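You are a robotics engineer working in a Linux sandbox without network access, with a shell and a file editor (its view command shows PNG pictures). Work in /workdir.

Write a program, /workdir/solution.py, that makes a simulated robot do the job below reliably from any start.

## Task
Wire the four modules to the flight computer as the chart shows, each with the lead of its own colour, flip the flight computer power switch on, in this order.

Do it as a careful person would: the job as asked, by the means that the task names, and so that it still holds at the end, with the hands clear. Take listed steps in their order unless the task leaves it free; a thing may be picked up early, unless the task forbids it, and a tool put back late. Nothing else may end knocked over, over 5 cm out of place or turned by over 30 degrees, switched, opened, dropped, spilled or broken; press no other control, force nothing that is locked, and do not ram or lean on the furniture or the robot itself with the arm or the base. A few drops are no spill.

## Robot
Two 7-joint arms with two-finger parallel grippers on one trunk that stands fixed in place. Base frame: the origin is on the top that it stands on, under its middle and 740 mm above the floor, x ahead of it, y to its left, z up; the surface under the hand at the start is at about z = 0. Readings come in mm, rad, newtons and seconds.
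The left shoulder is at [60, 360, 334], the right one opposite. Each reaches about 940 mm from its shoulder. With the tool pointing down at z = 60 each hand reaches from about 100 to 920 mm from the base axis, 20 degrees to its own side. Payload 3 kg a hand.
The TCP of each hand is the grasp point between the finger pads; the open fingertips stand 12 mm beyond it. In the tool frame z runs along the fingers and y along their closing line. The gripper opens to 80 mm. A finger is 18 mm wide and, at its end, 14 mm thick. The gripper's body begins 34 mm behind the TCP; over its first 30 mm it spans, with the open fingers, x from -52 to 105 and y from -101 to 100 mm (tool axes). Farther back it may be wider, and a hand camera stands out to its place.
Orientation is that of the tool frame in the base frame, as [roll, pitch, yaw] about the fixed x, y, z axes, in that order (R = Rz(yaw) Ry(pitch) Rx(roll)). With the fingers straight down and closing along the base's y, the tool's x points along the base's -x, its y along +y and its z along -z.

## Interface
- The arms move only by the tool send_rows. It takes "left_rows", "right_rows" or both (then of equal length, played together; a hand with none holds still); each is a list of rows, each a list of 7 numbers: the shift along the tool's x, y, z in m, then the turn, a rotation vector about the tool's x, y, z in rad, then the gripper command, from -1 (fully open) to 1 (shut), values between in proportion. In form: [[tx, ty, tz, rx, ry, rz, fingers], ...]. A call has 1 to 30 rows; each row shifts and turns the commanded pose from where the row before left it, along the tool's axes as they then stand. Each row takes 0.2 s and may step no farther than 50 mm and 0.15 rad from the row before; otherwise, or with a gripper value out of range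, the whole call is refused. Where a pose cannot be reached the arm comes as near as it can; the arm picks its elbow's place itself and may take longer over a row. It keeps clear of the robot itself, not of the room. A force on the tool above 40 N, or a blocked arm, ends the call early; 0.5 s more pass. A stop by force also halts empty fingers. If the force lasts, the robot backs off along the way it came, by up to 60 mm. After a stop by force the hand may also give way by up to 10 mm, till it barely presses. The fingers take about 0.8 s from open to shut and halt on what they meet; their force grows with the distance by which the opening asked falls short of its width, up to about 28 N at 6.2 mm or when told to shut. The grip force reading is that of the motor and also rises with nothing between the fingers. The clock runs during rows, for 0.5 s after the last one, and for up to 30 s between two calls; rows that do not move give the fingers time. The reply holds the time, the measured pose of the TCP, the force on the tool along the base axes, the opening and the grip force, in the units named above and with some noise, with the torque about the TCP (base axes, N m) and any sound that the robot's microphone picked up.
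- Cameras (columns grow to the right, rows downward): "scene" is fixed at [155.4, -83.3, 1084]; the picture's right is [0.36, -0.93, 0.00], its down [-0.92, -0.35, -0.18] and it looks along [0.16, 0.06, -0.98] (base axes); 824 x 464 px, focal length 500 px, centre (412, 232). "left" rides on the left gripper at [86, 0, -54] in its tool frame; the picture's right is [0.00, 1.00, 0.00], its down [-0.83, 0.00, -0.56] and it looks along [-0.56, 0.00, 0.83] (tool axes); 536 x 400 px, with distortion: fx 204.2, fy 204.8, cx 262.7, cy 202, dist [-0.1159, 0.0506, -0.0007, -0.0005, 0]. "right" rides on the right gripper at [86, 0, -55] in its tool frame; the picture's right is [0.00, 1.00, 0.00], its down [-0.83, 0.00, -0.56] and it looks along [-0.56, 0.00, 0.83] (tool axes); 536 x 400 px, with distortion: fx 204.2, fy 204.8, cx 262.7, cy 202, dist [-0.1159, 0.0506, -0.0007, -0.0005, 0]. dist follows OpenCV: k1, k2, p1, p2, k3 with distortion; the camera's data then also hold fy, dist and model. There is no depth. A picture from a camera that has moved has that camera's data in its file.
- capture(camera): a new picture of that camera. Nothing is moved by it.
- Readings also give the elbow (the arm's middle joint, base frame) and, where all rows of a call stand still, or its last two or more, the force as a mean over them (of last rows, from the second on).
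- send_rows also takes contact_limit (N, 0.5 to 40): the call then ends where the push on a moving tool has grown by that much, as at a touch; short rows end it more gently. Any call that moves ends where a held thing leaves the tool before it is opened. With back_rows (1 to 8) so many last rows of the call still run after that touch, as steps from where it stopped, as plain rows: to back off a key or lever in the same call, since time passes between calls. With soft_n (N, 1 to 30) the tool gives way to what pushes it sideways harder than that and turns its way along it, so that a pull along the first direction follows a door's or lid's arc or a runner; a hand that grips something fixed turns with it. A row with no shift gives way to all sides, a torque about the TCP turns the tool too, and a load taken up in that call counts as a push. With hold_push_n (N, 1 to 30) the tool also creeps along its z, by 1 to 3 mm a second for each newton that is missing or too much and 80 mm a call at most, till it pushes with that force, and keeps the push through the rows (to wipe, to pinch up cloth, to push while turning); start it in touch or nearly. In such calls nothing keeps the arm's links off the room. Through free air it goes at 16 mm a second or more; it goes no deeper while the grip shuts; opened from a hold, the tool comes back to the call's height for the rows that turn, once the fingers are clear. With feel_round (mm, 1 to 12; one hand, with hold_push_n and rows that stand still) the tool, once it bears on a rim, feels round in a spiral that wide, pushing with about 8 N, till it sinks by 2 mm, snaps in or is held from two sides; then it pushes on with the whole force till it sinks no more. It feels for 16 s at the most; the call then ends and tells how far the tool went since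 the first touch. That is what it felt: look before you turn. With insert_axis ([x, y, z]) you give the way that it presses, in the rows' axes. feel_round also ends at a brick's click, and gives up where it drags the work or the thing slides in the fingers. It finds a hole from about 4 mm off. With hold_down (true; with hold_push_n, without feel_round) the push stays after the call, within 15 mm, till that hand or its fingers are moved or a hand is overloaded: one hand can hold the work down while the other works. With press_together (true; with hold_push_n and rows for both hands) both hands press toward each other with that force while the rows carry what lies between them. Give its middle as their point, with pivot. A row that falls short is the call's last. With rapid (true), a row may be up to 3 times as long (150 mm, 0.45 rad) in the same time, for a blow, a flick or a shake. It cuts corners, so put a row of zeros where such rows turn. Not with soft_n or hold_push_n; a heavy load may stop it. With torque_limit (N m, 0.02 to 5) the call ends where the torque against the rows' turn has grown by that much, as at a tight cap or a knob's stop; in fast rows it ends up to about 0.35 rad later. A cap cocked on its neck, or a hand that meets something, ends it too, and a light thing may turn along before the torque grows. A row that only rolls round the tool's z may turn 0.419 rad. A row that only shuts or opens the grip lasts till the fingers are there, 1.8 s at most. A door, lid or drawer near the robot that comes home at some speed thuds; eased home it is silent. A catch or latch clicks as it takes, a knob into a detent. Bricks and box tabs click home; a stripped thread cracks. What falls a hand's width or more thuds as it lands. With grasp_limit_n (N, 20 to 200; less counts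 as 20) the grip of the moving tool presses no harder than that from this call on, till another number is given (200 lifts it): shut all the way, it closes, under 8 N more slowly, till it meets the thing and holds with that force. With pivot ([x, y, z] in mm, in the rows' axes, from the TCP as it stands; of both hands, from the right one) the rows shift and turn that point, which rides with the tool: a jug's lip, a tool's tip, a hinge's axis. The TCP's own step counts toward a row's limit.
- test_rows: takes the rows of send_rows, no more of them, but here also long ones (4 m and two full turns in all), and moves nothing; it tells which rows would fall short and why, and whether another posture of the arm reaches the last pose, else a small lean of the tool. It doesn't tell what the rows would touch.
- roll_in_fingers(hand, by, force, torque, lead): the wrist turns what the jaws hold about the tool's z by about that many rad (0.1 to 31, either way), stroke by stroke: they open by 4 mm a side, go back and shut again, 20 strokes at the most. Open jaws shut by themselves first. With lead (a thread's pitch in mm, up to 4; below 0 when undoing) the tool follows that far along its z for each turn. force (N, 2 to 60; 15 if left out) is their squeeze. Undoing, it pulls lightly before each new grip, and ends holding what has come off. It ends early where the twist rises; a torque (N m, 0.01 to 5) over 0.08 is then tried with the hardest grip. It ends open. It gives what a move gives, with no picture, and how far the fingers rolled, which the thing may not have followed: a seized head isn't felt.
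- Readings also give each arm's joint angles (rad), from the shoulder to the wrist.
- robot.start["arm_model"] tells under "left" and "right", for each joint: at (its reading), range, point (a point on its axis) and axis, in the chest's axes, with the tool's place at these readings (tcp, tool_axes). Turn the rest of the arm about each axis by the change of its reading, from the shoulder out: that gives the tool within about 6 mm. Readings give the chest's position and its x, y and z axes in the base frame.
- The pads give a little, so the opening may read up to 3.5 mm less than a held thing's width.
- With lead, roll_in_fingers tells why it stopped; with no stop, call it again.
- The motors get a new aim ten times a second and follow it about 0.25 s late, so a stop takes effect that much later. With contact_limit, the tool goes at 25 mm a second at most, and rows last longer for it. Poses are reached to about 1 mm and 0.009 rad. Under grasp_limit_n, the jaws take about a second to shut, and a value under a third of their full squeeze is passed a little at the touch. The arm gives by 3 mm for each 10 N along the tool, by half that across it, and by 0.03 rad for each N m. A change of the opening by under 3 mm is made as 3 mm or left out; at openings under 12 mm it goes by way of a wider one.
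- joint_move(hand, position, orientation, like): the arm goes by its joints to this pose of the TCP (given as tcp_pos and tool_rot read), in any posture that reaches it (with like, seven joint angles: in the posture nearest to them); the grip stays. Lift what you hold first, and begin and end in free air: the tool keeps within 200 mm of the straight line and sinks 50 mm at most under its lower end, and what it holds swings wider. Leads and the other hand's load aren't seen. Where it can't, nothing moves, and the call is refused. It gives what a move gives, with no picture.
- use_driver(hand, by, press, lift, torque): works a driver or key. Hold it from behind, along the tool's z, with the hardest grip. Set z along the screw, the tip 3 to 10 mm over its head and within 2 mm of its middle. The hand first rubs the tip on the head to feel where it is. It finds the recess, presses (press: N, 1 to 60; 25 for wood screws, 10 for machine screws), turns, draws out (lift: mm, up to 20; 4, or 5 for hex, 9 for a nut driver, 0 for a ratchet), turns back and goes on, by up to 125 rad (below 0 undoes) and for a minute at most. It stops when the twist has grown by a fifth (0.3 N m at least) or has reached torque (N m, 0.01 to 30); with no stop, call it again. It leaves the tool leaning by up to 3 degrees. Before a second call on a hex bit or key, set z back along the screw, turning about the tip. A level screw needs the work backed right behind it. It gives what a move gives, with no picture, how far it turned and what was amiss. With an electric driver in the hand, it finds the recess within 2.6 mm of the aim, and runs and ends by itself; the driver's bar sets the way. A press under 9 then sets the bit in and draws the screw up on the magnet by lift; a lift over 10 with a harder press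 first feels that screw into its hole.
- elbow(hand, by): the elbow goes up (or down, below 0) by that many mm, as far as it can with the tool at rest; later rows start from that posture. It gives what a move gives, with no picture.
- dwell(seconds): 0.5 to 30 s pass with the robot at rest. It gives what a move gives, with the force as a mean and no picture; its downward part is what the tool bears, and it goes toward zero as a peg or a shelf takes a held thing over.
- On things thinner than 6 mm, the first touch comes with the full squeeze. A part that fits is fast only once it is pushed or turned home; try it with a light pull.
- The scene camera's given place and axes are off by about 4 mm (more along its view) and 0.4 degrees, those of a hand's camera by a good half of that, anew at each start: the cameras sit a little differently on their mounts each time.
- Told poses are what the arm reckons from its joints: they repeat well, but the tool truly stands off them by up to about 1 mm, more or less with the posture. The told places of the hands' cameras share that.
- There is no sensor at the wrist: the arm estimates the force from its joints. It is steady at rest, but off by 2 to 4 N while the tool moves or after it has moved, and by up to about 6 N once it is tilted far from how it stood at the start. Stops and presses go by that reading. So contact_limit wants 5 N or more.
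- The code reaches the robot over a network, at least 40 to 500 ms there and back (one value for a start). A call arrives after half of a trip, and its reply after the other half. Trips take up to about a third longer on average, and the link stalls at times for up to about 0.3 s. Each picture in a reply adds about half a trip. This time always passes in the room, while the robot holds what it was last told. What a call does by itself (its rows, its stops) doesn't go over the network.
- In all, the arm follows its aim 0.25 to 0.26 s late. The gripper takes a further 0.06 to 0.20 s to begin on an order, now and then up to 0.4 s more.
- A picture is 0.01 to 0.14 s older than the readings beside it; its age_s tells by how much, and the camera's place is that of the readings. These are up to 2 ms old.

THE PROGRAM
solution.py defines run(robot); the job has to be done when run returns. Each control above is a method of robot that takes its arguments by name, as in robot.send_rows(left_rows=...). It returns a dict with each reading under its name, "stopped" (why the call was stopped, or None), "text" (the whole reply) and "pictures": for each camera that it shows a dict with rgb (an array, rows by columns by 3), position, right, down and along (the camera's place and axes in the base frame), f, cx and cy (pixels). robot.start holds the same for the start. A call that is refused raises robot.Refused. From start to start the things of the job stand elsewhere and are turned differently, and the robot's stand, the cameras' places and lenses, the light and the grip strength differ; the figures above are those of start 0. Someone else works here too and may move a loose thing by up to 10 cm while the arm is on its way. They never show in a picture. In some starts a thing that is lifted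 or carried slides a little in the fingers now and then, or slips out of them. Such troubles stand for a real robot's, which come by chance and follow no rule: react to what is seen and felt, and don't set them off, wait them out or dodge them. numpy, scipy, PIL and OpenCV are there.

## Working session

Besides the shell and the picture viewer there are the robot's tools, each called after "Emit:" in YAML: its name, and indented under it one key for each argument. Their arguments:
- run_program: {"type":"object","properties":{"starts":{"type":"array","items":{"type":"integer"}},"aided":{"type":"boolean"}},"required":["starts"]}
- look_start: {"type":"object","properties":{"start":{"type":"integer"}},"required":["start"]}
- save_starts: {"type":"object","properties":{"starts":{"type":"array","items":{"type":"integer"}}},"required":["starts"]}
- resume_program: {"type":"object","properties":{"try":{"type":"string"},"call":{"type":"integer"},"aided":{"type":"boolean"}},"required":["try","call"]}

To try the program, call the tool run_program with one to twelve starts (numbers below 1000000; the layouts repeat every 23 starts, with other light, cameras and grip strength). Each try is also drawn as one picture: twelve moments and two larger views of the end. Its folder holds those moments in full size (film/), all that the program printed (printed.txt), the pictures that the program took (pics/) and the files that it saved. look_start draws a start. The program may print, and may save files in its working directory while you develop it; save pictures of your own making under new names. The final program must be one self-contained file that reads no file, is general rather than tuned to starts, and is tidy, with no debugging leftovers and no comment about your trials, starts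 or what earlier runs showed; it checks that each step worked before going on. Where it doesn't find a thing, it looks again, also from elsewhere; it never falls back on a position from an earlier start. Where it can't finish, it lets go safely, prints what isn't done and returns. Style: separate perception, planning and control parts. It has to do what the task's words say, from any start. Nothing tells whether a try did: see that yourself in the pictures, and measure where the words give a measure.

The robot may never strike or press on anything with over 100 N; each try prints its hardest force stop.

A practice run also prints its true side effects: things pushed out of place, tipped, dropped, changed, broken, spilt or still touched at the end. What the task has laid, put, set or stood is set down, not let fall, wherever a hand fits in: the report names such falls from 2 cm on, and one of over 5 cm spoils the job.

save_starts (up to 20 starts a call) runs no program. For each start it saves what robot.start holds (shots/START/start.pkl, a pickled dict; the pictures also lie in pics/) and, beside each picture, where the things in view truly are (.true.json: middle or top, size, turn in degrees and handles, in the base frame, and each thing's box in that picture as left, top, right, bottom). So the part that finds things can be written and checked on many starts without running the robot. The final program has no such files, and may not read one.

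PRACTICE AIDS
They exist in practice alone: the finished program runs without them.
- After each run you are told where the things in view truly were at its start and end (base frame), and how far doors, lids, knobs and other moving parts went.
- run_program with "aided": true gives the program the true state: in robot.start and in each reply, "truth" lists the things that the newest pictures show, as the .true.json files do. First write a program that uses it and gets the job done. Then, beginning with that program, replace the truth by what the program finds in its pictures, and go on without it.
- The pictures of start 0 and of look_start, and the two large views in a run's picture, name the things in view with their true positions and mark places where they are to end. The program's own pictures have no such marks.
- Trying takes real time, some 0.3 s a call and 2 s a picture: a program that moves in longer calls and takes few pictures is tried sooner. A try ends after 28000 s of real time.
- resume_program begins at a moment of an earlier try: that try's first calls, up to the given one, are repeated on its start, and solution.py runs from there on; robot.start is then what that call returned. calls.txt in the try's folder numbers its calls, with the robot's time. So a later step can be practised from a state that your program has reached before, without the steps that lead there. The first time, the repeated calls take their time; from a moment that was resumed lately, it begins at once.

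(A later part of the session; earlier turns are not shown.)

```bash
cd /workdir && cat src/e_control.py && cat src/x_debug.py
```

```text
# =============================================================================================
# Control
# =============================================================================================

PULL_LIMIT = 10.0       # N; about what pulls a plug out
TOUCH_LIMIT = 12.0      # N; clear of the noise in the force


class Setback(Exception):
    """A step did not work."""


class Arm:
    """One arm with its hand and camera."""

    def __init__(self, robot, side):
        self.robot, self.side = robot, side
        self.sign = 1 if side == 'left' else -1
        self.reply = robot.start
        self.upright = list(self.reading('joint angles'))
        self.aside = hand((340, 560 * self.sign, 300))      # where it waits, out of the other's way
        self.command = FULL_OPENING
        self.taken_at = None                                # the pose at which it took what it holds
        self.opening = FULL_OPENING                         # the opening with which it lets that go
        self.mount, self.grey, self.rig_frame = np.zeros(6), None, None

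    def reading(self, name):
        return self.reply[f'{self.side}_{name}']

    @property
    def pose(self):
        return Frame(self.reading('tcp_pos'), Rotation.from_euler('xyz', self.reading('tool_rot')).as_matrix())

    @property
    def width(self):
        return self.reading('grip_width')

    @property
    def twisted(self):
        return np.abs(np.array(self.reading('joint angles'))[[2, 4]]).max() > 0.8

    def heard(self, sound):
        return any(line.startswith('heard') and sound in line for line in self.reply['text'].splitlines())

    def is_at(self, pose):
        off = pose.inv @ self.pose
        return np.linalg.norm(off.p) < 5 and Rotation.from_matrix(off.R).magnitude() < 0.06

    def rows(self, poses, step=45.0, turn=0.13):
        """Rows that lead in straight lines from the present pose through these."""
        rows, last = [], self.pose
        for pose in poses:
            rotation = Rotation.from_matrix(last.R.T @ pose.R).as_rotvec()
            count = int(max(np.linalg.norm(pose.p - last.p) / step, np.linalg.norm(rotation) / turn)) + 1
            for k in range(count):
                axes = last.R @ Rotation.from_rotvec(rotation * k / count).as_matrix()
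                shift = axes.T @ (pose.p - last.p) / count / 1000
                rows.append([*map(float, shift), *map(float, rotation / count), 1 - 2 * self.command / FULL_OPENING])
            last = pose
        return rows

    def play(self, *poses, step=45.0, **options):
        """Send the hand through these poses; tells whether that went without a stop."""
        rows = self.rows(poses, step)
        for first in range(0, len(rows), 30):
            self.reply = self.robot.send_rows(**{f'{self.side}_rows': rows[first:first + 30]}, **options)
            if self.reply['stopped'] or 'out of reach' in self.reply['text']:
                return False
        return True

    def move(self, *poses, **options):
        """Go through these poses, and make up for the error of a long way; tells whether the last was reached."""
        goal = poses[-1]
        return self.play(*poses, **options) and (self.is_at(goal) or self.play(goal, **options) and self.is_at(goal))

    def go(self, *poses, **options):
        if not self.move(*poses, **options):
            raise Setback(f'the {self.side} arm was stopped on its way')

    def settle(self, pose, tolerance=0.4):
        """Come to a pose nearby as exactly as the joints allow."""
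        for _ in range(3):
            off = self.pose.inv @ pose
            twist = np.r_[off.p, Rotation.from_matrix(off.R).as_rotvec()]
            if np.abs(twist[:3]).max() < tolerance:
                break
            self.play(self.pose.nudged(0.8 * twist))

    def reaches(self, poses):
        reply = self.robot.test_rows(**{f'{self.side}_rows': self.rows(poses, 1000.0, 1.5)})
        return 'fall short' not in reply['text']

    def untwist(self, pose):
        """Go to a pose in free air by the joints, into the posture nearest to that of the start."""
        angles = Rotation.from_matrix(pose.R).as_euler('xyz')
        with suppress(self.robot.Refused):
            self.reply = self.robot.joint_move(hand=self.side, position=pose.p.tolist(),
                                               orientation=angles.tolist(), like=self.upright)

    def travel(self, pose):
        """Go to a pose in free air, by the joints if the straight way is barred."""
        if not self.move(pose):
            self.untwist(pose)
        if not self.is_at(pose):
            raise Setback(f'the {self.side} arm found no way')

    def rise(self):
        """Come up from the table; outward first, if the arm is folded too tightly for that."""
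        high, low = approach(self.pose)
        if self.pose.p[2] < 120 and not self.move(self.pose.at_height(low.p[2]), low, high):
            self.move(high.at_height(self.pose.p[2]), high, contact_limit=TOUCH_LIMIT)

    def fingers(self, opening):
        self.command = opening
        self.play(self.pose)

    def take(self, widths, opening):
        """Shut the fingers on a thing that is about so wide, and that is to be let go with this opening."""
        self.taken_at, self.opening = self.pose, opening
        self.fingers(0)
        if not widths[0] < self.width < widths[1]:
            raise Setback('the fingers did not close on the lead alone')

    def release(self):
        """Open the fingers and lift them off."""
        self.taken_at = None
        self.fingers(self.opening)
        self.play(self.pose.shifted((0, 0, 30)), step=15)

    def put_down(self, place, above=1.5):
        """Bring what the hand holds to this place and heading, lower it as it was taken, and release it."""
        turned = level((*place.p[:2], self.pose.p[2]), place.yaw - self.taken_at.yaw) @ Frame(R=self.taken_at.R)
        if self.width > 1:
            self.move(turned, step=20, contact_limit=PULL_LIMIT)
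            self.play(self.pose.at_height(self.taken_at.p[2] + above), step=4, contact_limit=TOUCH_LIMIT)
        self.release()

    def look(self, rig=None):
        view = View(self.robot.capture(camera=self.side)['pictures'][self.side], self.pose, self.width)
        if self.grey is None:
            self.grey = table_grey(view)
        if rig:
            view.modules = rig.modules()
        return view.adjust(self.mount, self.grey)


class Job:
    MOST_MOVES = 48
    MOVES_IN_TURN = 8       # after so many on one lead, the others get their turn

    def __init__(self, robot):
        self.robot = robot
        self.arms = {1: Arm(robot, 'left'), -1: Arm(robot, 'right')}
        self.rig = None
        self.switched_on = False

    # --------------------------------------------------------------------------- both arms

    def move_both(self, pose_for):
        """Bring each arm to its pose in free air, together where that works."""
        poses = {arm: pose_for(arm) for arm in self.arms.values()}
        rows = [arm.rows([pose]) for arm, pose in poses.items()]
        count = max(map(len, rows))
        if count <= 30:
            left, right = (r + [[0.0] * 6 + r[-1][6:]] * (count - len(r)) for r in rows)
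            reply = self.robot.send_rows(left_rows=left, right_rows=right)
            for arm in poses:
                arm.reply = reply
        for arm, pose in poses.items():
            if not arm.is_at(pose):
                arm.travel(pose)

    def look_down(self, frame, x, y, z=230.0, lean=-0.15):
        """A picture by each hand, from y to its own side of the frame."""
        for arm in self.arms.values():
            arm.command = FULL_OPENING
        self.move_both(lambda arm: frame @ hand((x, y * arm.sign, z), lean=lean))
        return [arm.look(self.rig) for arm in self.arms.values()]

    def park(self):
        """Set down whatever is held, and bring both hands up and aside."""
        for arm in self.arms.values():
            if arm.taken_at is not None:
                in_place = self.rig.clears([arm.pose.at_height(arm.taken_at.p[2])], arm.opening)
                arm.put_down(arm.pose if in_place else carry_path(self.rig, arm.pose, 0)[1])
            arm.rise()
        with suppress(Setback):
            if not all(arm.is_at(arm.aside) for arm in self.arms.values()):
                self.move_both(lambda arm: arm.aside)
        for arm in self.arms.values():
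            if arm.twisted or not arm.is_at(arm.aside):
                arm.untwist(arm.aside)

    def nearer_arm(self, point):
        return self.arms[1 if point[1] > 0 else -1]

    # ------------------------------------------------------------------ the rig and the chart

    def find_rig(self):
        self.move_both(lambda arm: arm.pose.at_height(max(arm.pose.p[2], 400)))
        self.move_both(lambda arm: hand((400, 220 * arm.sign, 400)))
        for x, y in ((400, 190), (450, 260), (340, 150), (450, 380)):
            frame = find_computer(self.look_down(Frame(), x, y))
            if frame is not None:
                break
        else:
            raise Setback('the flight computer was not found')
        self.park()
        modules, ports = {}, None
        for arm in self.arms.values():
            self.calibrate_arm(arm, frame)
            modules.update(self.find_modules(arm))
            ports = ports or self.read_chart(arm)
            self.park()
        if len(modules) < len(COLOURS) or ports is None:
            raise Setback('a module was not found' if ports else 'the chart could not be read')
        sockets = [Socket(f'the {colour} module', colour, y, True) for colour, y in modules.items()]
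        sockets += [Socket(f'port {PORTS[k]}', colour, PORT_Y[k], False) for colour, k in ports.items()]
        frames = [arm.rig_frame for arm in self.arms.values()]
        self.rig = Rig(level(np.mean([f.p for f in frames], 0), np.mean([f.yaw for f in frames])), sockets)

    def calibrate_arm(self, arm, frame):
        """Fit the arm's camera and the rig's frame, as this arm finds it, to the port labels."""
        s, views = arm.sign, []
        poses = [hand((-30, 90 * s, 150)), hand((-25, 10 * s, 125), -0.7 * s), hand((0, 0, 150), lean=-0.4),
                 hand((-25, -10 * s, 125), 0.7 * s), hand((-30, -90 * s, 150)), hand((-45, 0, 115), lean=0.12)]
        for rise in (0, 35):
            for pose in poses:
                arm.travel(frame @ pose.shifted((0, 0, rise)))
                views.append(arm.look())
            found = calibrate(views, frame, arm.grey)
            if found:
                arm.mount, arm.rig_frame = found
                note('calibrated', arm.side, arm.mount[:3], np.degrees(arm.mount[3:]), arm.rig_frame.p, np.degrees(arm.rig_frame.yaw))
                return
        raise Setback('the port labels could not be made out')

    def find_modules(self, arm):
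        """The places of the modules on this arm's side."""
        modules = {}
        for y in (250, 180, 330):
            arm.travel(arm.rig_frame @ hand((-50, y * arm.sign, 140)))
            seen = find_modules([arm.look()], arm.rig_frame)
            modules = {**{colour: place for colour, place in seen.items() if place * arm.sign > 0}, **modules}
            if len(modules) >= len(COLOURS) / 2:
                break
        return modules

    def read_chart(self, arm):
        for x, y, z in ((0, 0, 410), (-40, 60, 380), (-20, -60, 440)):
            arm.travel(arm.rig_frame @ hand((x, y * arm.sign, z), lean=0.3))
            ports = read_chart(arm.look(), arm.rig_frame)
            if ports:
                return ports
        return None

    # ------------------------------------------------------------------------ the leads

    def check_sockets(self):
        """Look whether each plug that was put in is still home, from close by where in doubt."""
        views = self.look_down(self.rig.frame, -55, 200)
        for socket in self.rig.sockets:
            seat = self.rig.frame @ socket.seat
            if socket.filled and not sits_at(views, socket.colour, seat):
                self.park()
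                arm, socket.filled = self.nearer_arm(seat.p), False
                for pose in (hand((-5, 0, 120), lean=-0.3), hand((-20, 0, 85))):
                    arm.travel(seat @ pose)
                    socket.filled = socket.filled or sits_at([arm.look(self.rig)], socket.colour, seat)
                self.park()
        return views

    def trace(self, colour, views, doubts):
        """Map the table and trace one lead, with more pictures until all of it shows."""
        frame = self.rig.frame
        further = [(-165, 220, 240, -0.35), (-30, 400, 190), (-60, 140, 170)]
        for count in range(len(further) + 1):
            table = TableMap(views, self.rig.solids(), (30, frame.p[0] + 110), (-650, 650))
            lead = table.lead(colour, self.rig.seats(colour))
            whole = lead and CABLE_STEP * len(lead.cable) > 0.7 * CABLE_LENGTH
            if count == len(further) or whole and count >= doubts:
                break
            views = views + self.look_down(frame, *further[count])
        if lead is None or len(lead.cable) < 12:
            raise Setback(f'the {colour} lead was not found')
        note('lead', colour, len(lead.cable) * 5, [p and (p.pose.p[:2].round().tolist(), round(np.degrees(p.pose.yaw)), round(float(p.quality), 2), p.on_side) for p in lead.plugs], lead.cable[[0, -1]].round().tolist())
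        return table, lead

    def look_close(self, arm, near):
        """A map of the table round a point, from where the hand stands."""
        return TableMap([arm.look(self.rig)], self.rig.solids(), *(near[:2, None] + (-70, 70)))

    def pick(self, arm, colour, expected, grip):
        """Look at the plug twice on the way down and take it; gives its pose in the tool's frame."""
        arm.command = grip.opening
        arm.go(*approach(expected @ grip.tool))
        table = self.look_close(arm, expected.p)
        room = Room(table, self.rig, colour)
        seen = [plug.level for plug in table.plugs(colour) if np.linalg.norm(plug.pose.p - expected.p) < 25]
        if not seen or not room.suits(seen[0], grip):
            raise Setback('the plug does not lie free where it was seen')
        arm.go((seen[0] @ grip.tool).shifted((0, 0, 30)), contact_limit=TOUCH_LIMIT)
        plug = measure_plug(table.views + [arm.look(self.rig)], colour, seen[0])
        note('pick', plug.pose.p, np.degrees(Rotation.from_matrix(plug.pose.R).as_euler('xyz')), plug.quality, plug.on_side)
        if plug.quality < 0.5 or plug.on_side:
            raise Setback('the plug does not lie flat')
        tool = plug.level @ grip.tool
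        arm.go(tool.shifted((0, 0, 13)), contact_limit=TOUCH_LIMIT)
        arm.settle(tool.shifted((0, 0, 13)), 0.7)
        arm.go(tool, step=3, contact_limit=TOUCH_LIMIT)
        arm.settle(tool)
        held = Frame(arm.pose.inv(plug.level.p) * (1, 0, 1), grip.tool.inv.R)
        arm.take(grip.widths, grip.opening)
        return held

    def carry(self, arm, grip, tools):
        arm.go(*tools, step=20, contact_limit=PULL_LIMIT)
        if not grip.widths[0] < arm.width < grip.widths[1]:
            raise Setback('the plug slipped from the fingers')

    def insert(self, arm, socket, grip, held):
        """Line the held plug up with its socket and push it home; tells whether it snapped in."""
        ahead, stand_off = arm.rig_frame.R[:, 0], arm.pose
        for feeling in (False, True):
            view = arm.look(self.rig)
            pose, quality = fit_plug([view], socket.colour, view.tool @ held, grip.play)
            slid = (view.tool @ held).inv @ pose
            note('held', slid.p, np.degrees(Rotation.from_matrix(slid.R).as_rotvec()), quality, arm.width)
            if quality < 0.4 or np.linalg.norm(slid.p) > 5:
                return False
            home = arm.rig_frame @ socket.seat @ pose.inv @ view.tool
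            before = home.shifted(-15 * ahead)
            arm.go(before.shifted((0, 0, 6) - 12 * ahead), before, step=15, contact_limit=TOUCH_LIMIT)
            arm.settle(before, 0.3)
            if feeling:
                arm.play(home.shifted(-10 * ahead))
                arm.play(*[arm.pose] * 10, hold_push_n=22, feel_round=4, insert_axis=(arm.pose.R.T @ ahead).tolist())
            else:
                arm.play(home.shifted(8 * ahead), step=2, contact_limit=22)
            note('push', socket.name, arm.heard('snap'), (arm.pose.p - home.p).round(1))
            if arm.heard('snap'):
                return True
            arm.play(before.shifted(-12 * ahead), step=5)
            self.carry(arm, grip, [stand_off])
        return False

    def do_carry(self, arm, colour, move):
        held = self.pick(arm, colour, move.start, move.grip)
        if move.socket:
            self.carry(arm, move.grip, carry_path(self.rig, arm.pose, move.socket.y))
            if self.insert(arm, move.socket, move.grip, held):
                move.socket.filled = True
                return arm.release()
        else:
            self.carry(arm, move.grip, carry_path(self.rig, arm.pose, 0)[:2])
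        arm.put_down(move.spot @ move.grip.tool)

    def do_drag(self, arm, colour, move):
        arm.command = PINCH_OPENING
        arm.go(*approach(move.start))
        table = self.look_close(arm, move.start.p)
        cable = move.start.inv(np.insert(table.places(table.tints[colour] > 1), 2, 0, axis=1))
        cable = cable[(np.abs(cable[:, :2]) < (6, 11)).all(1)]
        if len(cable) < 5:
            raise Setback('the cable is no longer where it was seen')
        pinch = move.start @ Frame((0, np.median(cable[:, 1]), 0))
        arm.go(pinch.shifted((0, 0, 20)), contact_limit=TOUCH_LIMIT)
        arm.go(pinch.shifted((0, 0, 3)), step=4, contact_limit=TOUCH_LIMIT)
        arm.play(pinch.shifted((0, 0, -2)), step=0.8, contact_limit=8)
        touching = arm.pose
        arm.play(touching.shifted((0, 0, 2.5)))
        arm.settle(touching.shifted((0, 0, 0.7)), 0.3)
        note('pinch', touching.p[2], arm.pose.p[2])
        arm.take((1.0, 6.5), PINCH_RELEASE)
        arm.move(pinch.at_height(DRAG_Z), move.end, step=15, contact_limit=PULL_LIMIT)
        arm.put_down(arm.pose, above=6)

    def wire(self):
        """Look, make the best move and look again, until all plugs are seen to be home."""
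        done, turns, doubts = [], dict.fromkeys(COLOURS, 0), 0
        for count in itertools.count():
            try:
                views = self.check_sockets()
                if not self.rig.unwired() or count == self.MOST_MOVES:
                    return
                colour = min(self.rig.unwired(), key=lambda colour: turns[colour] // self.MOVES_IN_TURN)
                turns[colour] += 1
                table, lead = self.trace(colour, views, doubts // 2)
                self.park()
                moves = plan_moves(Room(table, self.rig, colour), lead, done)
                move = next((move for move in moves[:20] if self.arms[move.sign].reaches(move.tools)), None)
                if move is None:
                    raise Setback(f'the {colour} lead is out of reach')
                note('MOVE', colour, self.arms[move.sign].side, round(move.cost), move.start.p[:2].round(), round(np.degrees(move.start.yaw)), *((move.socket.name if move.socket else move.spot.p[:2].round(), move.grip.back, move.grip.lean) if isinstance(move, Carry) else ('drag', move.end.p[:2].round())))
                done.append(move)
                (self.do_carry if isinstance(move, Carry) else self.do_drag)(self.arms[move.sign], colour, move)
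                doubts = 0
            except Setback as setback:
                note('SETBACK', setback)
                if count >= self.MOST_MOVES:
                    raise
                doubts += 1
            self.park()

    # ----------------------------------------------------------------------- the switch

    def find_switch(self, arm):
        arm.command = FULL_OPENING
        for height in (175, 210):
            views = []
            for pose in (hand((20, 0, height), -0.5), hand((20, -140, height), 0.5), hand((50, -70, height), lean=-0.3)):
                arm.travel(arm.rig_frame @ pose)
                views.append(arm.look())
            cap = find_switch(views, arm.rig_frame)
            note('switch', cap)
            if cap is not None:
                return cap
        raise Setback('the power switch was not found')

    def switch_on(self):
        """Tip the lever over with the shut fingers, and see that it stays there."""
        self.park()
        arm = self.nearer_arm(self.rig.frame(COMPUTER_TOP[1].mean(0)))
        cap = self.find_switch(arm)
        for farther in (0, 2, 4):
            if cap[0] < SWITCH_PIVOT_X:
                arm.command = 0
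                start = arm.rig_frame @ hand(cap + (-24, 0, 7))
                arm.go(start.at_height(140), start.at_height(105))
                arm.go(start, step=8, contact_limit=TOUCH_LIMIT)
                arm.play(start.shifted(arm.rig_frame.R[:, 0] * (25 + farther)), step=3, contact_limit=20)
                note('pushed', arm.rig_frame.inv(arm.pose.p), arm.heard('click'))
                arm.move(start, start.at_height(150))
                cap = self.find_switch(arm)
        self.switched_on = cap[0] > SWITCH_PIVOT_X

    def report(self):
        if self.rig is None:
            print('Not done: no lead is wired.')
        for socket in self.rig.sockets if self.rig else []:
            if not socket.filled:
                print(f'Not done: the {socket.colour} lead is not in {socket.name}.')
        print('Done: all leads are wired and the power is on.' if self.switched_on else 'Not done: the power is not on.')


def run(robot):
    job = Job(robot)
    try:
        job.find_rig()
        job.wire()
        if not job.rig.unwired():
            job.switch_on()
    except (Setback, robot.Refused) as reason:
        print(f'Stopped: {reason}.')
    job.park()
    job.report()


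import pickle, time, traceback
np.set_printoptions(precision=2, suppress=True, linewidth=170)
_CAP, _N = 1100, [0]
def note(*a):
    if a[0] == 'survey':
        return
    a = [round(float(x), 2) if isinstance(x, (float, np.floating)) else x for x in a]
    with open('log.txt', 'a') as f: print('#%d' % _N[0], *a, file=f)
class _Rec:
    def __init__(s, robot):
        s._r, s.start, s.Refused = robot, robot.start, robot.Refused
        s._keep('start', {}, robot.start)
    def _keep(s, name, kw, r):
        d = dict(r)
        if d.get('pictures'):
            d['pictures'] = {c: {k: (cv2.imencode('.png', np.ascontiguousarray(v))[1] if k == 'rgb' else v) for k, v in p.items()} for c, p in d['pictures'].items() if name != 'start'}
        with open('rec.pkl', 'ab') as f: pickle.dump((name, kw, d), f)
    def __getattr__(s, name):
        def call(**kw):
            _N[0] += 1
            try: r = getattr(s._r, name)(**kw)
            except s.Refused as e:
                s._keep(name, kw, {'refused': str(e)}); note('REFUSED', name, e); raise
            s._keep(name, kw, r)
            ex = [l[:260] for l in r['text'].split('\n') if not l.startswith(('left_', 'right_', 'chest', 'time_s', 'every row', 'stops so far', 'taken')) and 'joints allow' not in l]
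            if ex: note('  .', name, r.get('time_s'), *ex)
            if (r.get('time_s') or 0) > _CAP: raise SystemExit('time cap')
            return r
        return call
_run = run
def run(robot):
    t = time.time()
    try: _run(_Rec(robot))
    except BaseException:
        note('CRASH', traceback.format_exc()); print('CRASH', traceback.format_exc()[-400:])
    note('END', round(time.time() - t))
```

```bash
cd /workdir && cat src/c_perception.py && cat dev/t2.py && cat dev/c2.py && cat dev/S.sh dev/L.sh
```

```text
def read_chart(view, frame):
    """The port of each colour, from the lines under the computer's box on the chart; or None."""
    axes = np.array([[0, -1.0, 0], [-0.3, 0, -0.954]]) @ frame.R.T
    flat = lambda image: view.patch(image, frame((185, 0, 230)), axes, (640, 360), 2.0)
    value = flat(view.hsv[..., 2])
    paper = cv2.dilate(cv2.blur(flat(view.white), (5, 5)), np.ones((121, 121), np.uint8))
    coloured = np.max([flat(view.tint(colour)) for colour in COLOURS], axis=0) > 1.4
    dark = ((value < 0.55 * paper) & ~coloured).astype(np.uint8)
    _, _, stats, _ = cv2.connectedComponentsWithStats(cv2.morphologyEx(dark, cv2.MORPH_OPEN, np.ones((3, 3))))
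    for left, top, width, height, area in stats[1:]:
        if not (120 < width < 460 and 1.5 < width / height < 3.5 and area > 0.5 * width * height):
            continue
        band = np.s_[top + height + round(0.03 * width):top + height + round(0.12 * width), left:left + width]
        places = {}
        for colour in COLOURS:
            line = flat(view.tint(colour))[band].sum(0) / (0.09 * width)
            if line.max() > 0.6:
                across = np.median(np.flatnonzero(line > 0.6 * line.max())) / width
                places[colour] = (across - 0.5) / 0.147 + (len(PORTS) - 1) / 2
        note('chart', {c: round(float(p), 2) for c, p in places.items()})
        ports = {colour: round(p) for colour, p in places.items() if abs(p - round(p)) < 0.35}
        if len(set(ports.values()) & set(range(len(PORTS)))) == len(COLOURS):
            return ports
    return None


# ------------------------------------------------------------------------------------ plugs

def outline(view, colour, pose, body):
    """The points of a plug's outline that show, and its normals in the picture."""
    corners = view.project(pose(body))
    hull = cv2.convexHull(corners.astype(np.float32), returnPoints=False).ravel()
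    points, normals = [], []
    for a, b in zip(hull, np.roll(hull, -1)):
        side = corners[b] - corners[a]
        count = round(np.linalg.norm(body[b] - body[a]) / 2)
        if np.linalg.norm(side) > 2 and count > 1:
            normal = np.array([side[1], -side[0]]) / np.linalg.norm(side)
            points += [body[a] + (body[b] - body[a]) * (k + 0.5) / count for k in range(count)]
            normals += [normal * np.sign(normal @ (corners[a] - corners.mean(0)))] * count
    points, normals = np.reshape(points, (-1, 3)), np.reshape(normals, (-1, 2))
    hidden = view.blocked | view.cover([pose(PLUG_BOOT)] + view.modules.get(colour, []))
    shown = sample(~hidden, view.project(pose(points))) > 0.99
    return points[shown], normals[shown]


def find_edges(view, colour, uv, normals, reach):
    """Where the colour ends, within reach of each pixel position, measured along its normal; or NaN."""
    steps = np.arange(-reach, reach + 0.01, 0.25)
    places = uv[:, None] + steps[None, :, None] * normals[:, None]

    def beside(*offsets):
        return np.mean([sample(view.tint(colour), places + offset * normals[:, None]) for offset in offsets], axis=0)

    inner, outer = beside(-1.5, -2.5), beside(2.0, 3.0)
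    falls = beside(-0.4, -1.0, -1.6) - beside(0.4, 1.0, 1.6) - 0.4 * (steps / reach) ** 2
    falls = np.where((inner > 1.1) & (outer < 0.55 * inner), falls, 0)
    return np.where(falls.max(1) > 0.2, (uv * normals).sum(1) + steps[falls.argmax(1)], np.nan)


def fit_plug(views, colour, guess, spread, body=PLUG_BODY):
    """A plug's pose from its outline, and the share of the outline that agrees with it.

    spread tells how far each of the six parts of the pose may be expected to lie from the guess."""
    spread, twist = np.array(spread, float), np.zeros(6)

    def gaps(twist):
        pose = guess.nudged(twist)
        return np.concatenate([(view.project(pose(points)) * normals).sum(1) - edges
                               for view, points, normals, edges in marks])

    for reach in (7, 4, 2, 2):
        marks, pose = [], guess.nudged(twist)
        for view in views:
            points, normals = outline(view, colour, pose, body)
            marks.append((view, points, normals, find_edges(view, colour, view.project(pose(points)), normals, reach)))
        if np.isfinite(gaps(twist)).sum() < 5:
            return guess, 0.0
        robust = lambda t: np.arctan(np.nan_to_num(gaps(t)) * 2 / reach) * reach / 2
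        twist = least_squares(lambda t: np.r_[robust(t), t / spread], twist, x_scale=spread, max_nfev=12).x
    return guess.nudged(twist), np.mean(np.abs(np.nan_to_num(gaps(twist), nan=9)) < 1.0)


def plug_heading(view, colour, middle):
    """The heading of a plug, from its shape and from the black boot and the cable behind it."""
    yaws = np.radians(np.arange(0, 360, 6))
    poses = [level(middle, yaw) for yaw in yaws]
    look = lambda image, points: sample(image, view.project(np.array([pose(points) for pose in poses]))).mean(1)
    own = np.minimum(view.tint(colour), 1.5) / 1.5
    black = np.clip(1 - view.hsv[..., 2] / np.median(look(view.hsv[..., 2], [(0, 25, 0)])), 0, 1) * (1 - own)
    body = look(own, box((-11, 11), (-7, 7), (6,))) - look(own, box((-8, 0, 8), (-15, 15), (0,)))
    boot = look(black, box((-21, -18), (0,), (1,))) - 0.7 * look(black, box((-24,), (-11, 11), (1,)))
    score = body + 1.5 * boot + look(own, box((-28, -32), (0,), (-1,)))
    return yaws[score.argmax()]


@dataclass
class Plug:
    pose: Frame
    quality: float
    on_side: bool = False

    @property
    def level(self):
        """Its pose, taken as flat on the table."""
        return level((*self.pose.p[:2], PLUG_HALF[2]), self.pose.yaw)


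LYING = (20, 20, 0.7, 0.03, 0.04, 0.5)


def measure_plug(views, colour, guess):
    """The plug that lies on the table about here, flat or on its side."""
    flat = Plug(*fit_plug(views, colour, level((*guess.p[:2], PLUG_HALF[2]), guess.yaw), LYING))
    if flat.quality > 0.85:
        return flat
    upright = level((*guess.p[:2], PLUG_HALF[1]), guess.yaw)
    side = Plug(*fit_plug(views, colour, upright, LYING, PLUG_BODY[:, [0, 2, 1]]), on_side=True)
    return side if side.quality > flat.quality + 0.1 else flat


def sits_at(views, colour, seat):
    """Does a plug of this colour sit at this pose, in the view that shows the place best?"""
    views = [view for view in views if view.sees(seat(box((-30, -5), (-12, 12), (0,)))).all()]
    if not views:
        return False
    view = min(views, key=lambda view: np.linalg.norm(view.pose.p - seat.p))
    pose, quality = fit_plug([view], colour, seat, (3, 1, 0.5, 0.03, 0.03, 0.08))
    note('sits', colour, seat.p.round(), seat.inv(pose.p), quality)
    return quality > 0.5 and np.linalg.norm(pose.p - seat.p) < 4


# ------------------------------------------------------------------------------------ leads

CABLE_STEP = 5.0


def direction(heading):
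    return np.stack([np.cos(heading), np.sin(heading)], -1)


def follow(worth, starts, goal=None, width=250):
    """The smooth curve, a cable long at most, that gathers the most worth from one of the starts (x, y, heading)."""
    turns = np.linspace(-0.4, 0.4, 9)
    paths, headings, totals = starts[:, None, :2], starts[:, 2], np.zeros(len(starts))
    best, most = paths[0], 0.0
    for _ in range(round(CABLE_LENGTH / CABLE_STEP) + 3):
        parent = np.repeat(np.arange(len(paths)), len(turns))
        heading = (headings[:, None] + turns).ravel()
        points = paths[parent, -1] + CABLE_STEP * direction(heading)
        gains = worth(points)
        fresh = np.linalg.norm(paths[:, :-4] - paths[:, -1:], axis=-1).min(1, initial=np.inf) > 3.5
        total = totals[parent] + np.where(fresh[parent], gains, np.minimum(gains, -0.1)) - 3 * (heading - headings[parent]) ** 2
        order = np.argsort(-total)
        cell = np.round(points / 2) @ (1e6, 1e3) + np.round(wrap(heading) / 0.2)
        kept = order[np.sort(np.unique(cell[order], return_index=True)[1])[:width]]
        paths, headings, totals = np.concatenate([paths[parent[kept]], points[kept, None]], 1), heading[kept], total[kept]
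        merit = totals if goal is None else totals + np.maximum(8 - np.linalg.norm(paths[:, -1] - goal, axis=1) / 4, 0)
        if merit.max() > most:
            best, most = paths[merit.argmax()], merit.max()
    return best


@dataclass
class Lead:
    """What shows of a lead, from one end to the other."""
    cable: np.ndarray
    plugs: list             # the loose plug at either end, or None
    shown: np.ndarray       # how much of its colour shows at each point of the cable; 1 is the usual
    whole: bool

    def reversed(self):
        return Lead(self.cable[::-1], self.plugs[::-1], self.shown[::-1], self.whole)

    @property
    def head(self):
        """Where the plug at its start is, or must be if it is hidden."""
        if self.plugs[0]:
            return self.plugs[0].pose.p[:2]
        outward = self.cable[0] - self.cable[3]
        return self.cable[0] + 30 * outward / np.linalg.norm(outward)

    @property
    def line(self):
        """The cable, with four more points through the plug at either end."""
        first, last = (np.linspace(2 * lead.head - lead.cable[0], lead.cable[0], 5)[:-1] for lead in (self, self.reversed()))
        return np.r_[first, self.cable, last[::-1]]

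    def lies_under(self, other):
        """At which points of its cable this lead passes under the other: there its own colour is the more broken."""
        gaps = cdist(self.cable, other.line)
        theirs = np.pad(other.shown, 4, constant_values=1)[gaps.argmin(1)]
        return (gaps.min(1) < 6) & (self.shown < np.minimum(0.7, theirs - 0.15))


class TableMap:
    """The table from above, each place taken from the view that shows it best."""
    CELL = 1.5

    def __init__(self, views, solids, x_range, y_range):
        self.views = views
        self.corner = np.array([x_range[0], y_range[0]], float)
        x, y = np.meshgrid(np.arange(*x_range, self.CELL), np.arange(*y_range, self.CELL), indexing='ij')
        ground = np.stack([x, y, np.full_like(x, 4.0)], -1)
        self.tints = {colour: np.zeros(x.shape, np.float32) for colour in COLOURS}
        self.source, least = np.full(x.shape, -1), np.full(x.shape, np.inf)
        for index, view in enumerate(views):
            uv, ray = view.project(ground), ground - view.pose.p
            cost = (ray ** 2).sum(-1) / np.abs(ray[..., 2]) * np.interp(view.margin(uv), (20, 50), (3, 1))
            better = (sample(~(view.blocked | view.cover(solids, 2)), uv) > 0.99) & (cost < least)
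            self.source[better], least[better] = index, cost[better]
            for colour in COLOURS:
                self.tints[colour][better] = sample(view.tint(colour), uv[better])
        self.masks = {colour: tint > 1 for colour, tint in self.tints.items()}
        disc = cv2.getStructuringElement(cv2.MORPH_ELLIPSE, (7, 7))
        self.thick = {colour: cv2.morphologyEx(mask.astype(np.uint8), cv2.MORPH_OPEN, disc)
                      for colour, mask in self.masks.items()}

    def cells(self, points):
        """Pixel positions in the map's arrays."""
        return ((np.asarray(points)[..., :2] - self.corner) / self.CELL)[..., ::-1]

    def places(self, mask):
        return np.argwhere(mask) * self.CELL + self.corner

    def distance_to(self, mask):
        """A function that tells how far points are from the nearest cell of the mask."""
        distances = distance_transform_edt(~mask) * self.CELL if mask.any() else np.full(mask.shape, 1e3)
        return lambda points: sample(distances, self.cells(points))

    def plugs(self, colour):
        """The plugs of this colour that lie in the open."""
        count, blobs, stats, middles = cv2.connectedComponentsWithStats(self.thick[colour])
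        found = []
        for k in range(1, count):
            if 250 < stats[k, cv2.CC_STAT_AREA] * self.CELL ** 2 < 1500:
                middle = np.r_[middles[k][::-1] * self.CELL + self.corner, PLUG_HALF[2]]
                view = self.views[np.bincount(self.source[blobs == k]).argmax()]
                middle += (view.pose.p - middle) * (1, 1, 0) * 3 / view.pose.p[2]
                found.append(measure_plug([view], colour, level(middle, plug_heading(view, colour, middle))))
        return sorted((plug for plug in found if plug.quality > 0.5), key=lambda plug: -plug.quality)

    def lead(self, colour, seats):
        """The lead of this colour, beginning at those of its plugs that are home, given by their poses; or None."""
        plugs = self.plugs(colour)[:2 - len(seats)]
        ends = seats + [plug.pose for plug in plugs]
        tint = cv2.GaussianBlur(self.tints[colour], (0, 0), 0.8) * (1 - cv2.dilate(self.thick[colour], np.ones((3, 3))))
        hidden = (self.source < 0) | np.any([mask for c, mask in self.masks.items() if c != colour], axis=0)
        image = np.maximum(np.tanh(tint) - 0.4, np.where(hidden, -0.1, -0.4))
        worth = lambda points: sample(image + 0.4, self.cells(points)) - 0.4
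        if ends:
            reach = 16 if seats else 4
            places = ends[0](box((BOOT_END,), np.linspace(-reach, reach, 17), (0,)))
            starts = [(*place[:2], ends[0].yaw + np.pi + turn) for place in places for turn in (-0.4, 0, 0.4)]
        else:
            starts = self.loose_end(worth, cv2.GaussianBlur(tint, (0, 0), 8) * (tint > 1))
        cable = follow(worth, np.array(starts), ends[1]((BOOT_END, 0, 0))[:2] if len(ends) == 2 else None)
        if len(cable) < 16:
            return None
        if len(ends) == 2 and np.linalg.norm(cable[-1] - ends[1].p[:2]) > 50:
            plugs = plugs[:max(1 - len(seats), 0)]
        cable[1:-1] = (cable[:-2] + cable[1:-1] + cable[2:]) / 3
        fine = np.linspace(cable - np.gradient(cable, axis=0) / 2, cable + np.gradient(cable, axis=0) / 2, 5)
        shown = sample(cv2.dilate(self.tints[colour], np.ones((3, 3))), self.cells(fine)).min(0)
        whole = CABLE_STEP * (sample(self.source >= 0, self.cells(cable)) > 0.5).sum() > 0.93 * CABLE_LENGTH
        return Lead(cable, ([None] * len(seats) + plugs + [None, None])[:2], shown / max(np.median(shown), 0.5), whole)

    def loose_end(self, worth, strength):
        """Where and which way to begin on a cable with no plug in sight: at the end that its plainest part leads to."""
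        place = self.places(strength == strength.max())[0]
        path = follow(worth, np.array([(*place, heading) for heading in np.arange(0, 2 * np.pi, 0.2)]))
        return [(*path[-1], np.arctan2(*(path[max(len(path) - 3, 0)] - path[-1])[::-1]))]


def find_switch(views, frame):
    """The middle of the switch's red cap on top of the computer, in the rig's frame; or None."""
    grid = np.stack(np.meshgrid(np.arange(15, 85.0), np.arange(-100, 100.0), np.arange(58, 92.0)), -1).reshape(-1, 3)
    for view in views:
        grid = grid[sample(view.tint('red'), view.project(frame(grid))) > 1.5]
    return grid.mean(0) if 300 < len(grid) < 9000 else None
exec(open('/workdir/dev/c2.py').read())
def show(m):
    return f"{m.colour[0]} {m.cost:.0f}{'LR'[m.sign<0]} {m.start.p[:2].round().astype(int).tolist()}/{np.degrees(m.start.yaw):.0f} "+((f"{m.socket.name if m.socket else m.spot.p[:2].round().tolist()} {m.grip.back:.0f}/{m.grip.lean}") if isinstance(m,Carry) else f"drag {m.end.p[:2].round().tolist()}")
ims=[]
for it in sys.argv[1:]:
    d,ns=it.split(':'); rig,cal,W,P=first_views(d)
    for k in map(int,ns.split(',')):
        n=P[k] if k<30 else max(p for p in P if p<=k)
        vs=views_at(W,cal,rig,n); T=TableMap(vs,rig.solids(),(30,565),(-650,650))
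        L={c:T.lead(c,rig.seats(c)) for c in rig.unwired()}; L={c:l for c,l in L.items() if l}
        t=time.time(); ms=plan_moves(T,rig,L,[]); lay=Layout(rig,L)
        print(d,n,'%.1fs'%(time.time()-t),len(ms),{c[0]:round(float(lay.mess(c,l.line[None])[0])) for c,l in L.items()},' | '.join(show(m) for m in ms[:4]))
        im=draw(T,L,rig); seen=set()
        for j,m in enumerate(ms):
            key=(m.colour,int(np.linalg.norm(L[m.colour].line[0]-m.start.p[:2])<np.linalg.norm(L[m.colour].line[-1]-m.start.p[:2])))
            if key in seen or len(seen)>3: continue
            seen.add(key); e=m.end.p if isinstance(m,Drag) else m.tools[-1].p
            cv2.arrowedLine(im,tuple(T.cells(m.start.p).astype(int).tolist()),tuple(T.cells(e).astype(int).tolist()),(255,0,255) if j==0 else (90,90,90),2 if j==0 else 1,tipLength=0.08)
        ims.append(lab(crop(im,T,rig,560),f'{d[4:]} #{n}'))
save(grid(ims,2))
exec(open('/workdir/dev/c0.py').read())
COL={'red':(230,0,0),'yellow':(220,170,0),'green':(0,150,0),'blue':(0,60,230)}
def draw(T,L,rig):
    im=np.where(T.source[...,None]>=0,225,120)*np.ones(3)
    for c,m in T.masks.items(): im[m]=0.5*np.array(COL[c])+110
    im=np.ascontiguousarray(im.astype(np.uint8))
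    for c,l in L.items():
        if l is None: continue
        cv2.polylines(im,[T.cells(l.line).round().astype(np.int32)],False,tuple(0.6*np.array(COL[c])),1)
        for p in l.plugs:
            if p: cv2.polylines(im,[T.cells(p.pose(np.array([[-14,-10,0],[-14,10,0],[14,10,0],[26,0,0],[14,-10,0]]))).round().astype(np.int32)],True,(255,0,255) if p.on_side else (0,0,0),1)
        for o,m in L.items():
            if o!=c and m:
                for q in l.cable[l.lies_under(m)]: cv2.circle(im,tuple(T.cells(q).round().astype(int).tolist()),5,COL[o],1)
    return im
def crop(im,T,rig,half=470):
    j=int((rig.frame.p[1]+650)/1.5); return im[20:330,max(j-int(half/1.5),0):j+int(half/1.5)][::-1,::-1]
if len(sys.argv)>1 and 'c2' in sys.argv[0]:
    ims=[]
    for it in sys.argv[1:]:
        d,ns=it.split(':'); rig,cal,W,P=first_views(d)
        for k in map(int,ns.split(',')):
            n=P[k] if k<30 else max(p for p in P if p<=k)
            vs=views_at(W,cal,rig,n); T=TableMap(vs,rig.solids(),(30,565),(-650,650)); t=time.time()
            L={c:T.lead(c,rig.seats(c)) for c in COLOURS}
            ims.append(lab(crop(draw(T,L,rig),T,rig),f'{d[4:]} #{n} %.1fs '%(time.time()-t)+' '.join(f"{c[0]}{len(l.cable)*5}{'' if l.whole else '!'}" if l else c[0]+'-' for c,l in L.items())))
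    save(grid(ims,3))
#!/bin/sh
# one line per move
/workdir/dev/L.sh $1 400 | grep -vE " sits | calib| module (red|green|blue|yellow) | chart " | sed '/CRASH/,$d' | python3 -c "
import sys,re
out='';last=''
for l in sys.stdin:
    l=l.strip(); w=l.split()
    if len(w)<2: continue
    k=w[1]; rest=' '.join(w[2:])
    rest=re.sub(r'\s+',' ',rest).replace('[ ','[').replace('. ',' ').replace('.]',']').replace('.0,',',').replace('.0]',']').replace(', False','').replace(' False','' if k=='pick' else ' NO').replace('the ','').replace(' module','-m')
    if k=='lead': out+='\n'+w[0]+' '+re.sub(r' \[\[.*','',rest).replace(', ',',').replace('None','-').replace('[','').replace(']','').replace('0.','.')
    elif k=='MOVE': out+=' => '+re.sub(r'^(l|r)\w+ ',r'\1',' '.join(rest.split()[1:])).replace(' 8.0 ',' ').replace('24.3 0.0','boot')
    elif k=='pick':
        if float(rest.split('] ')[-1].split()[0])<0.7 or 'True' in rest: out+=' |pk '+rest.split('] ')[-1]
    elif k=='pinch':
        if float(w[2])>13.5: out+=' |pz '+rest
    elif k=='push': out+=' |ok' if 'True' in rest else ' |push '+re.sub(r'^(port .|\w+-m) ','',rest)
    elif k=='held':
        if float(w[-2])<0.55 or abs(float(re.findall(r'-?[\d.]+',rest)[0]))>2.8: out+=' |held '+re.sub(r'(\.\d)\d',r'\1',rest)
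    elif k=='.':
        if 'CONTACT' in rest and 'heard' not in rest: out+=' c'+w[0][1:]
        elif 'test_rows' in rest: out+=' t!'
        elif 'heard: snap' in rest and 'pop' not in rest and 'since' not in rest: pass
        else: out+=' <'+w[0]+' '+' '.join(rest.split()[2:])[:${2:-50}]+'>'
    elif k=='SETBACK': out+=' |SB'+w[0]+' '+rest[:32]
    elif k in('switch','pushed'): pass
    else: out+=' |'+w[0]+' '+k+' '+rest[:60]
print(out)
"
#!/bin/sh
# compact log
sed -e 's/stopped in row \([0-9]*\) (\([a-z]*\) hand): the force on the tool changed.*/CONTACT r\1 \2/' -e 's/np.float64(\([-0-9]*\.[0-9]\)[0-9]*)/\1/g' -e 's/array(//g' /workdir/runs/$1/log.txt | cut -c1-${2:-170}
```

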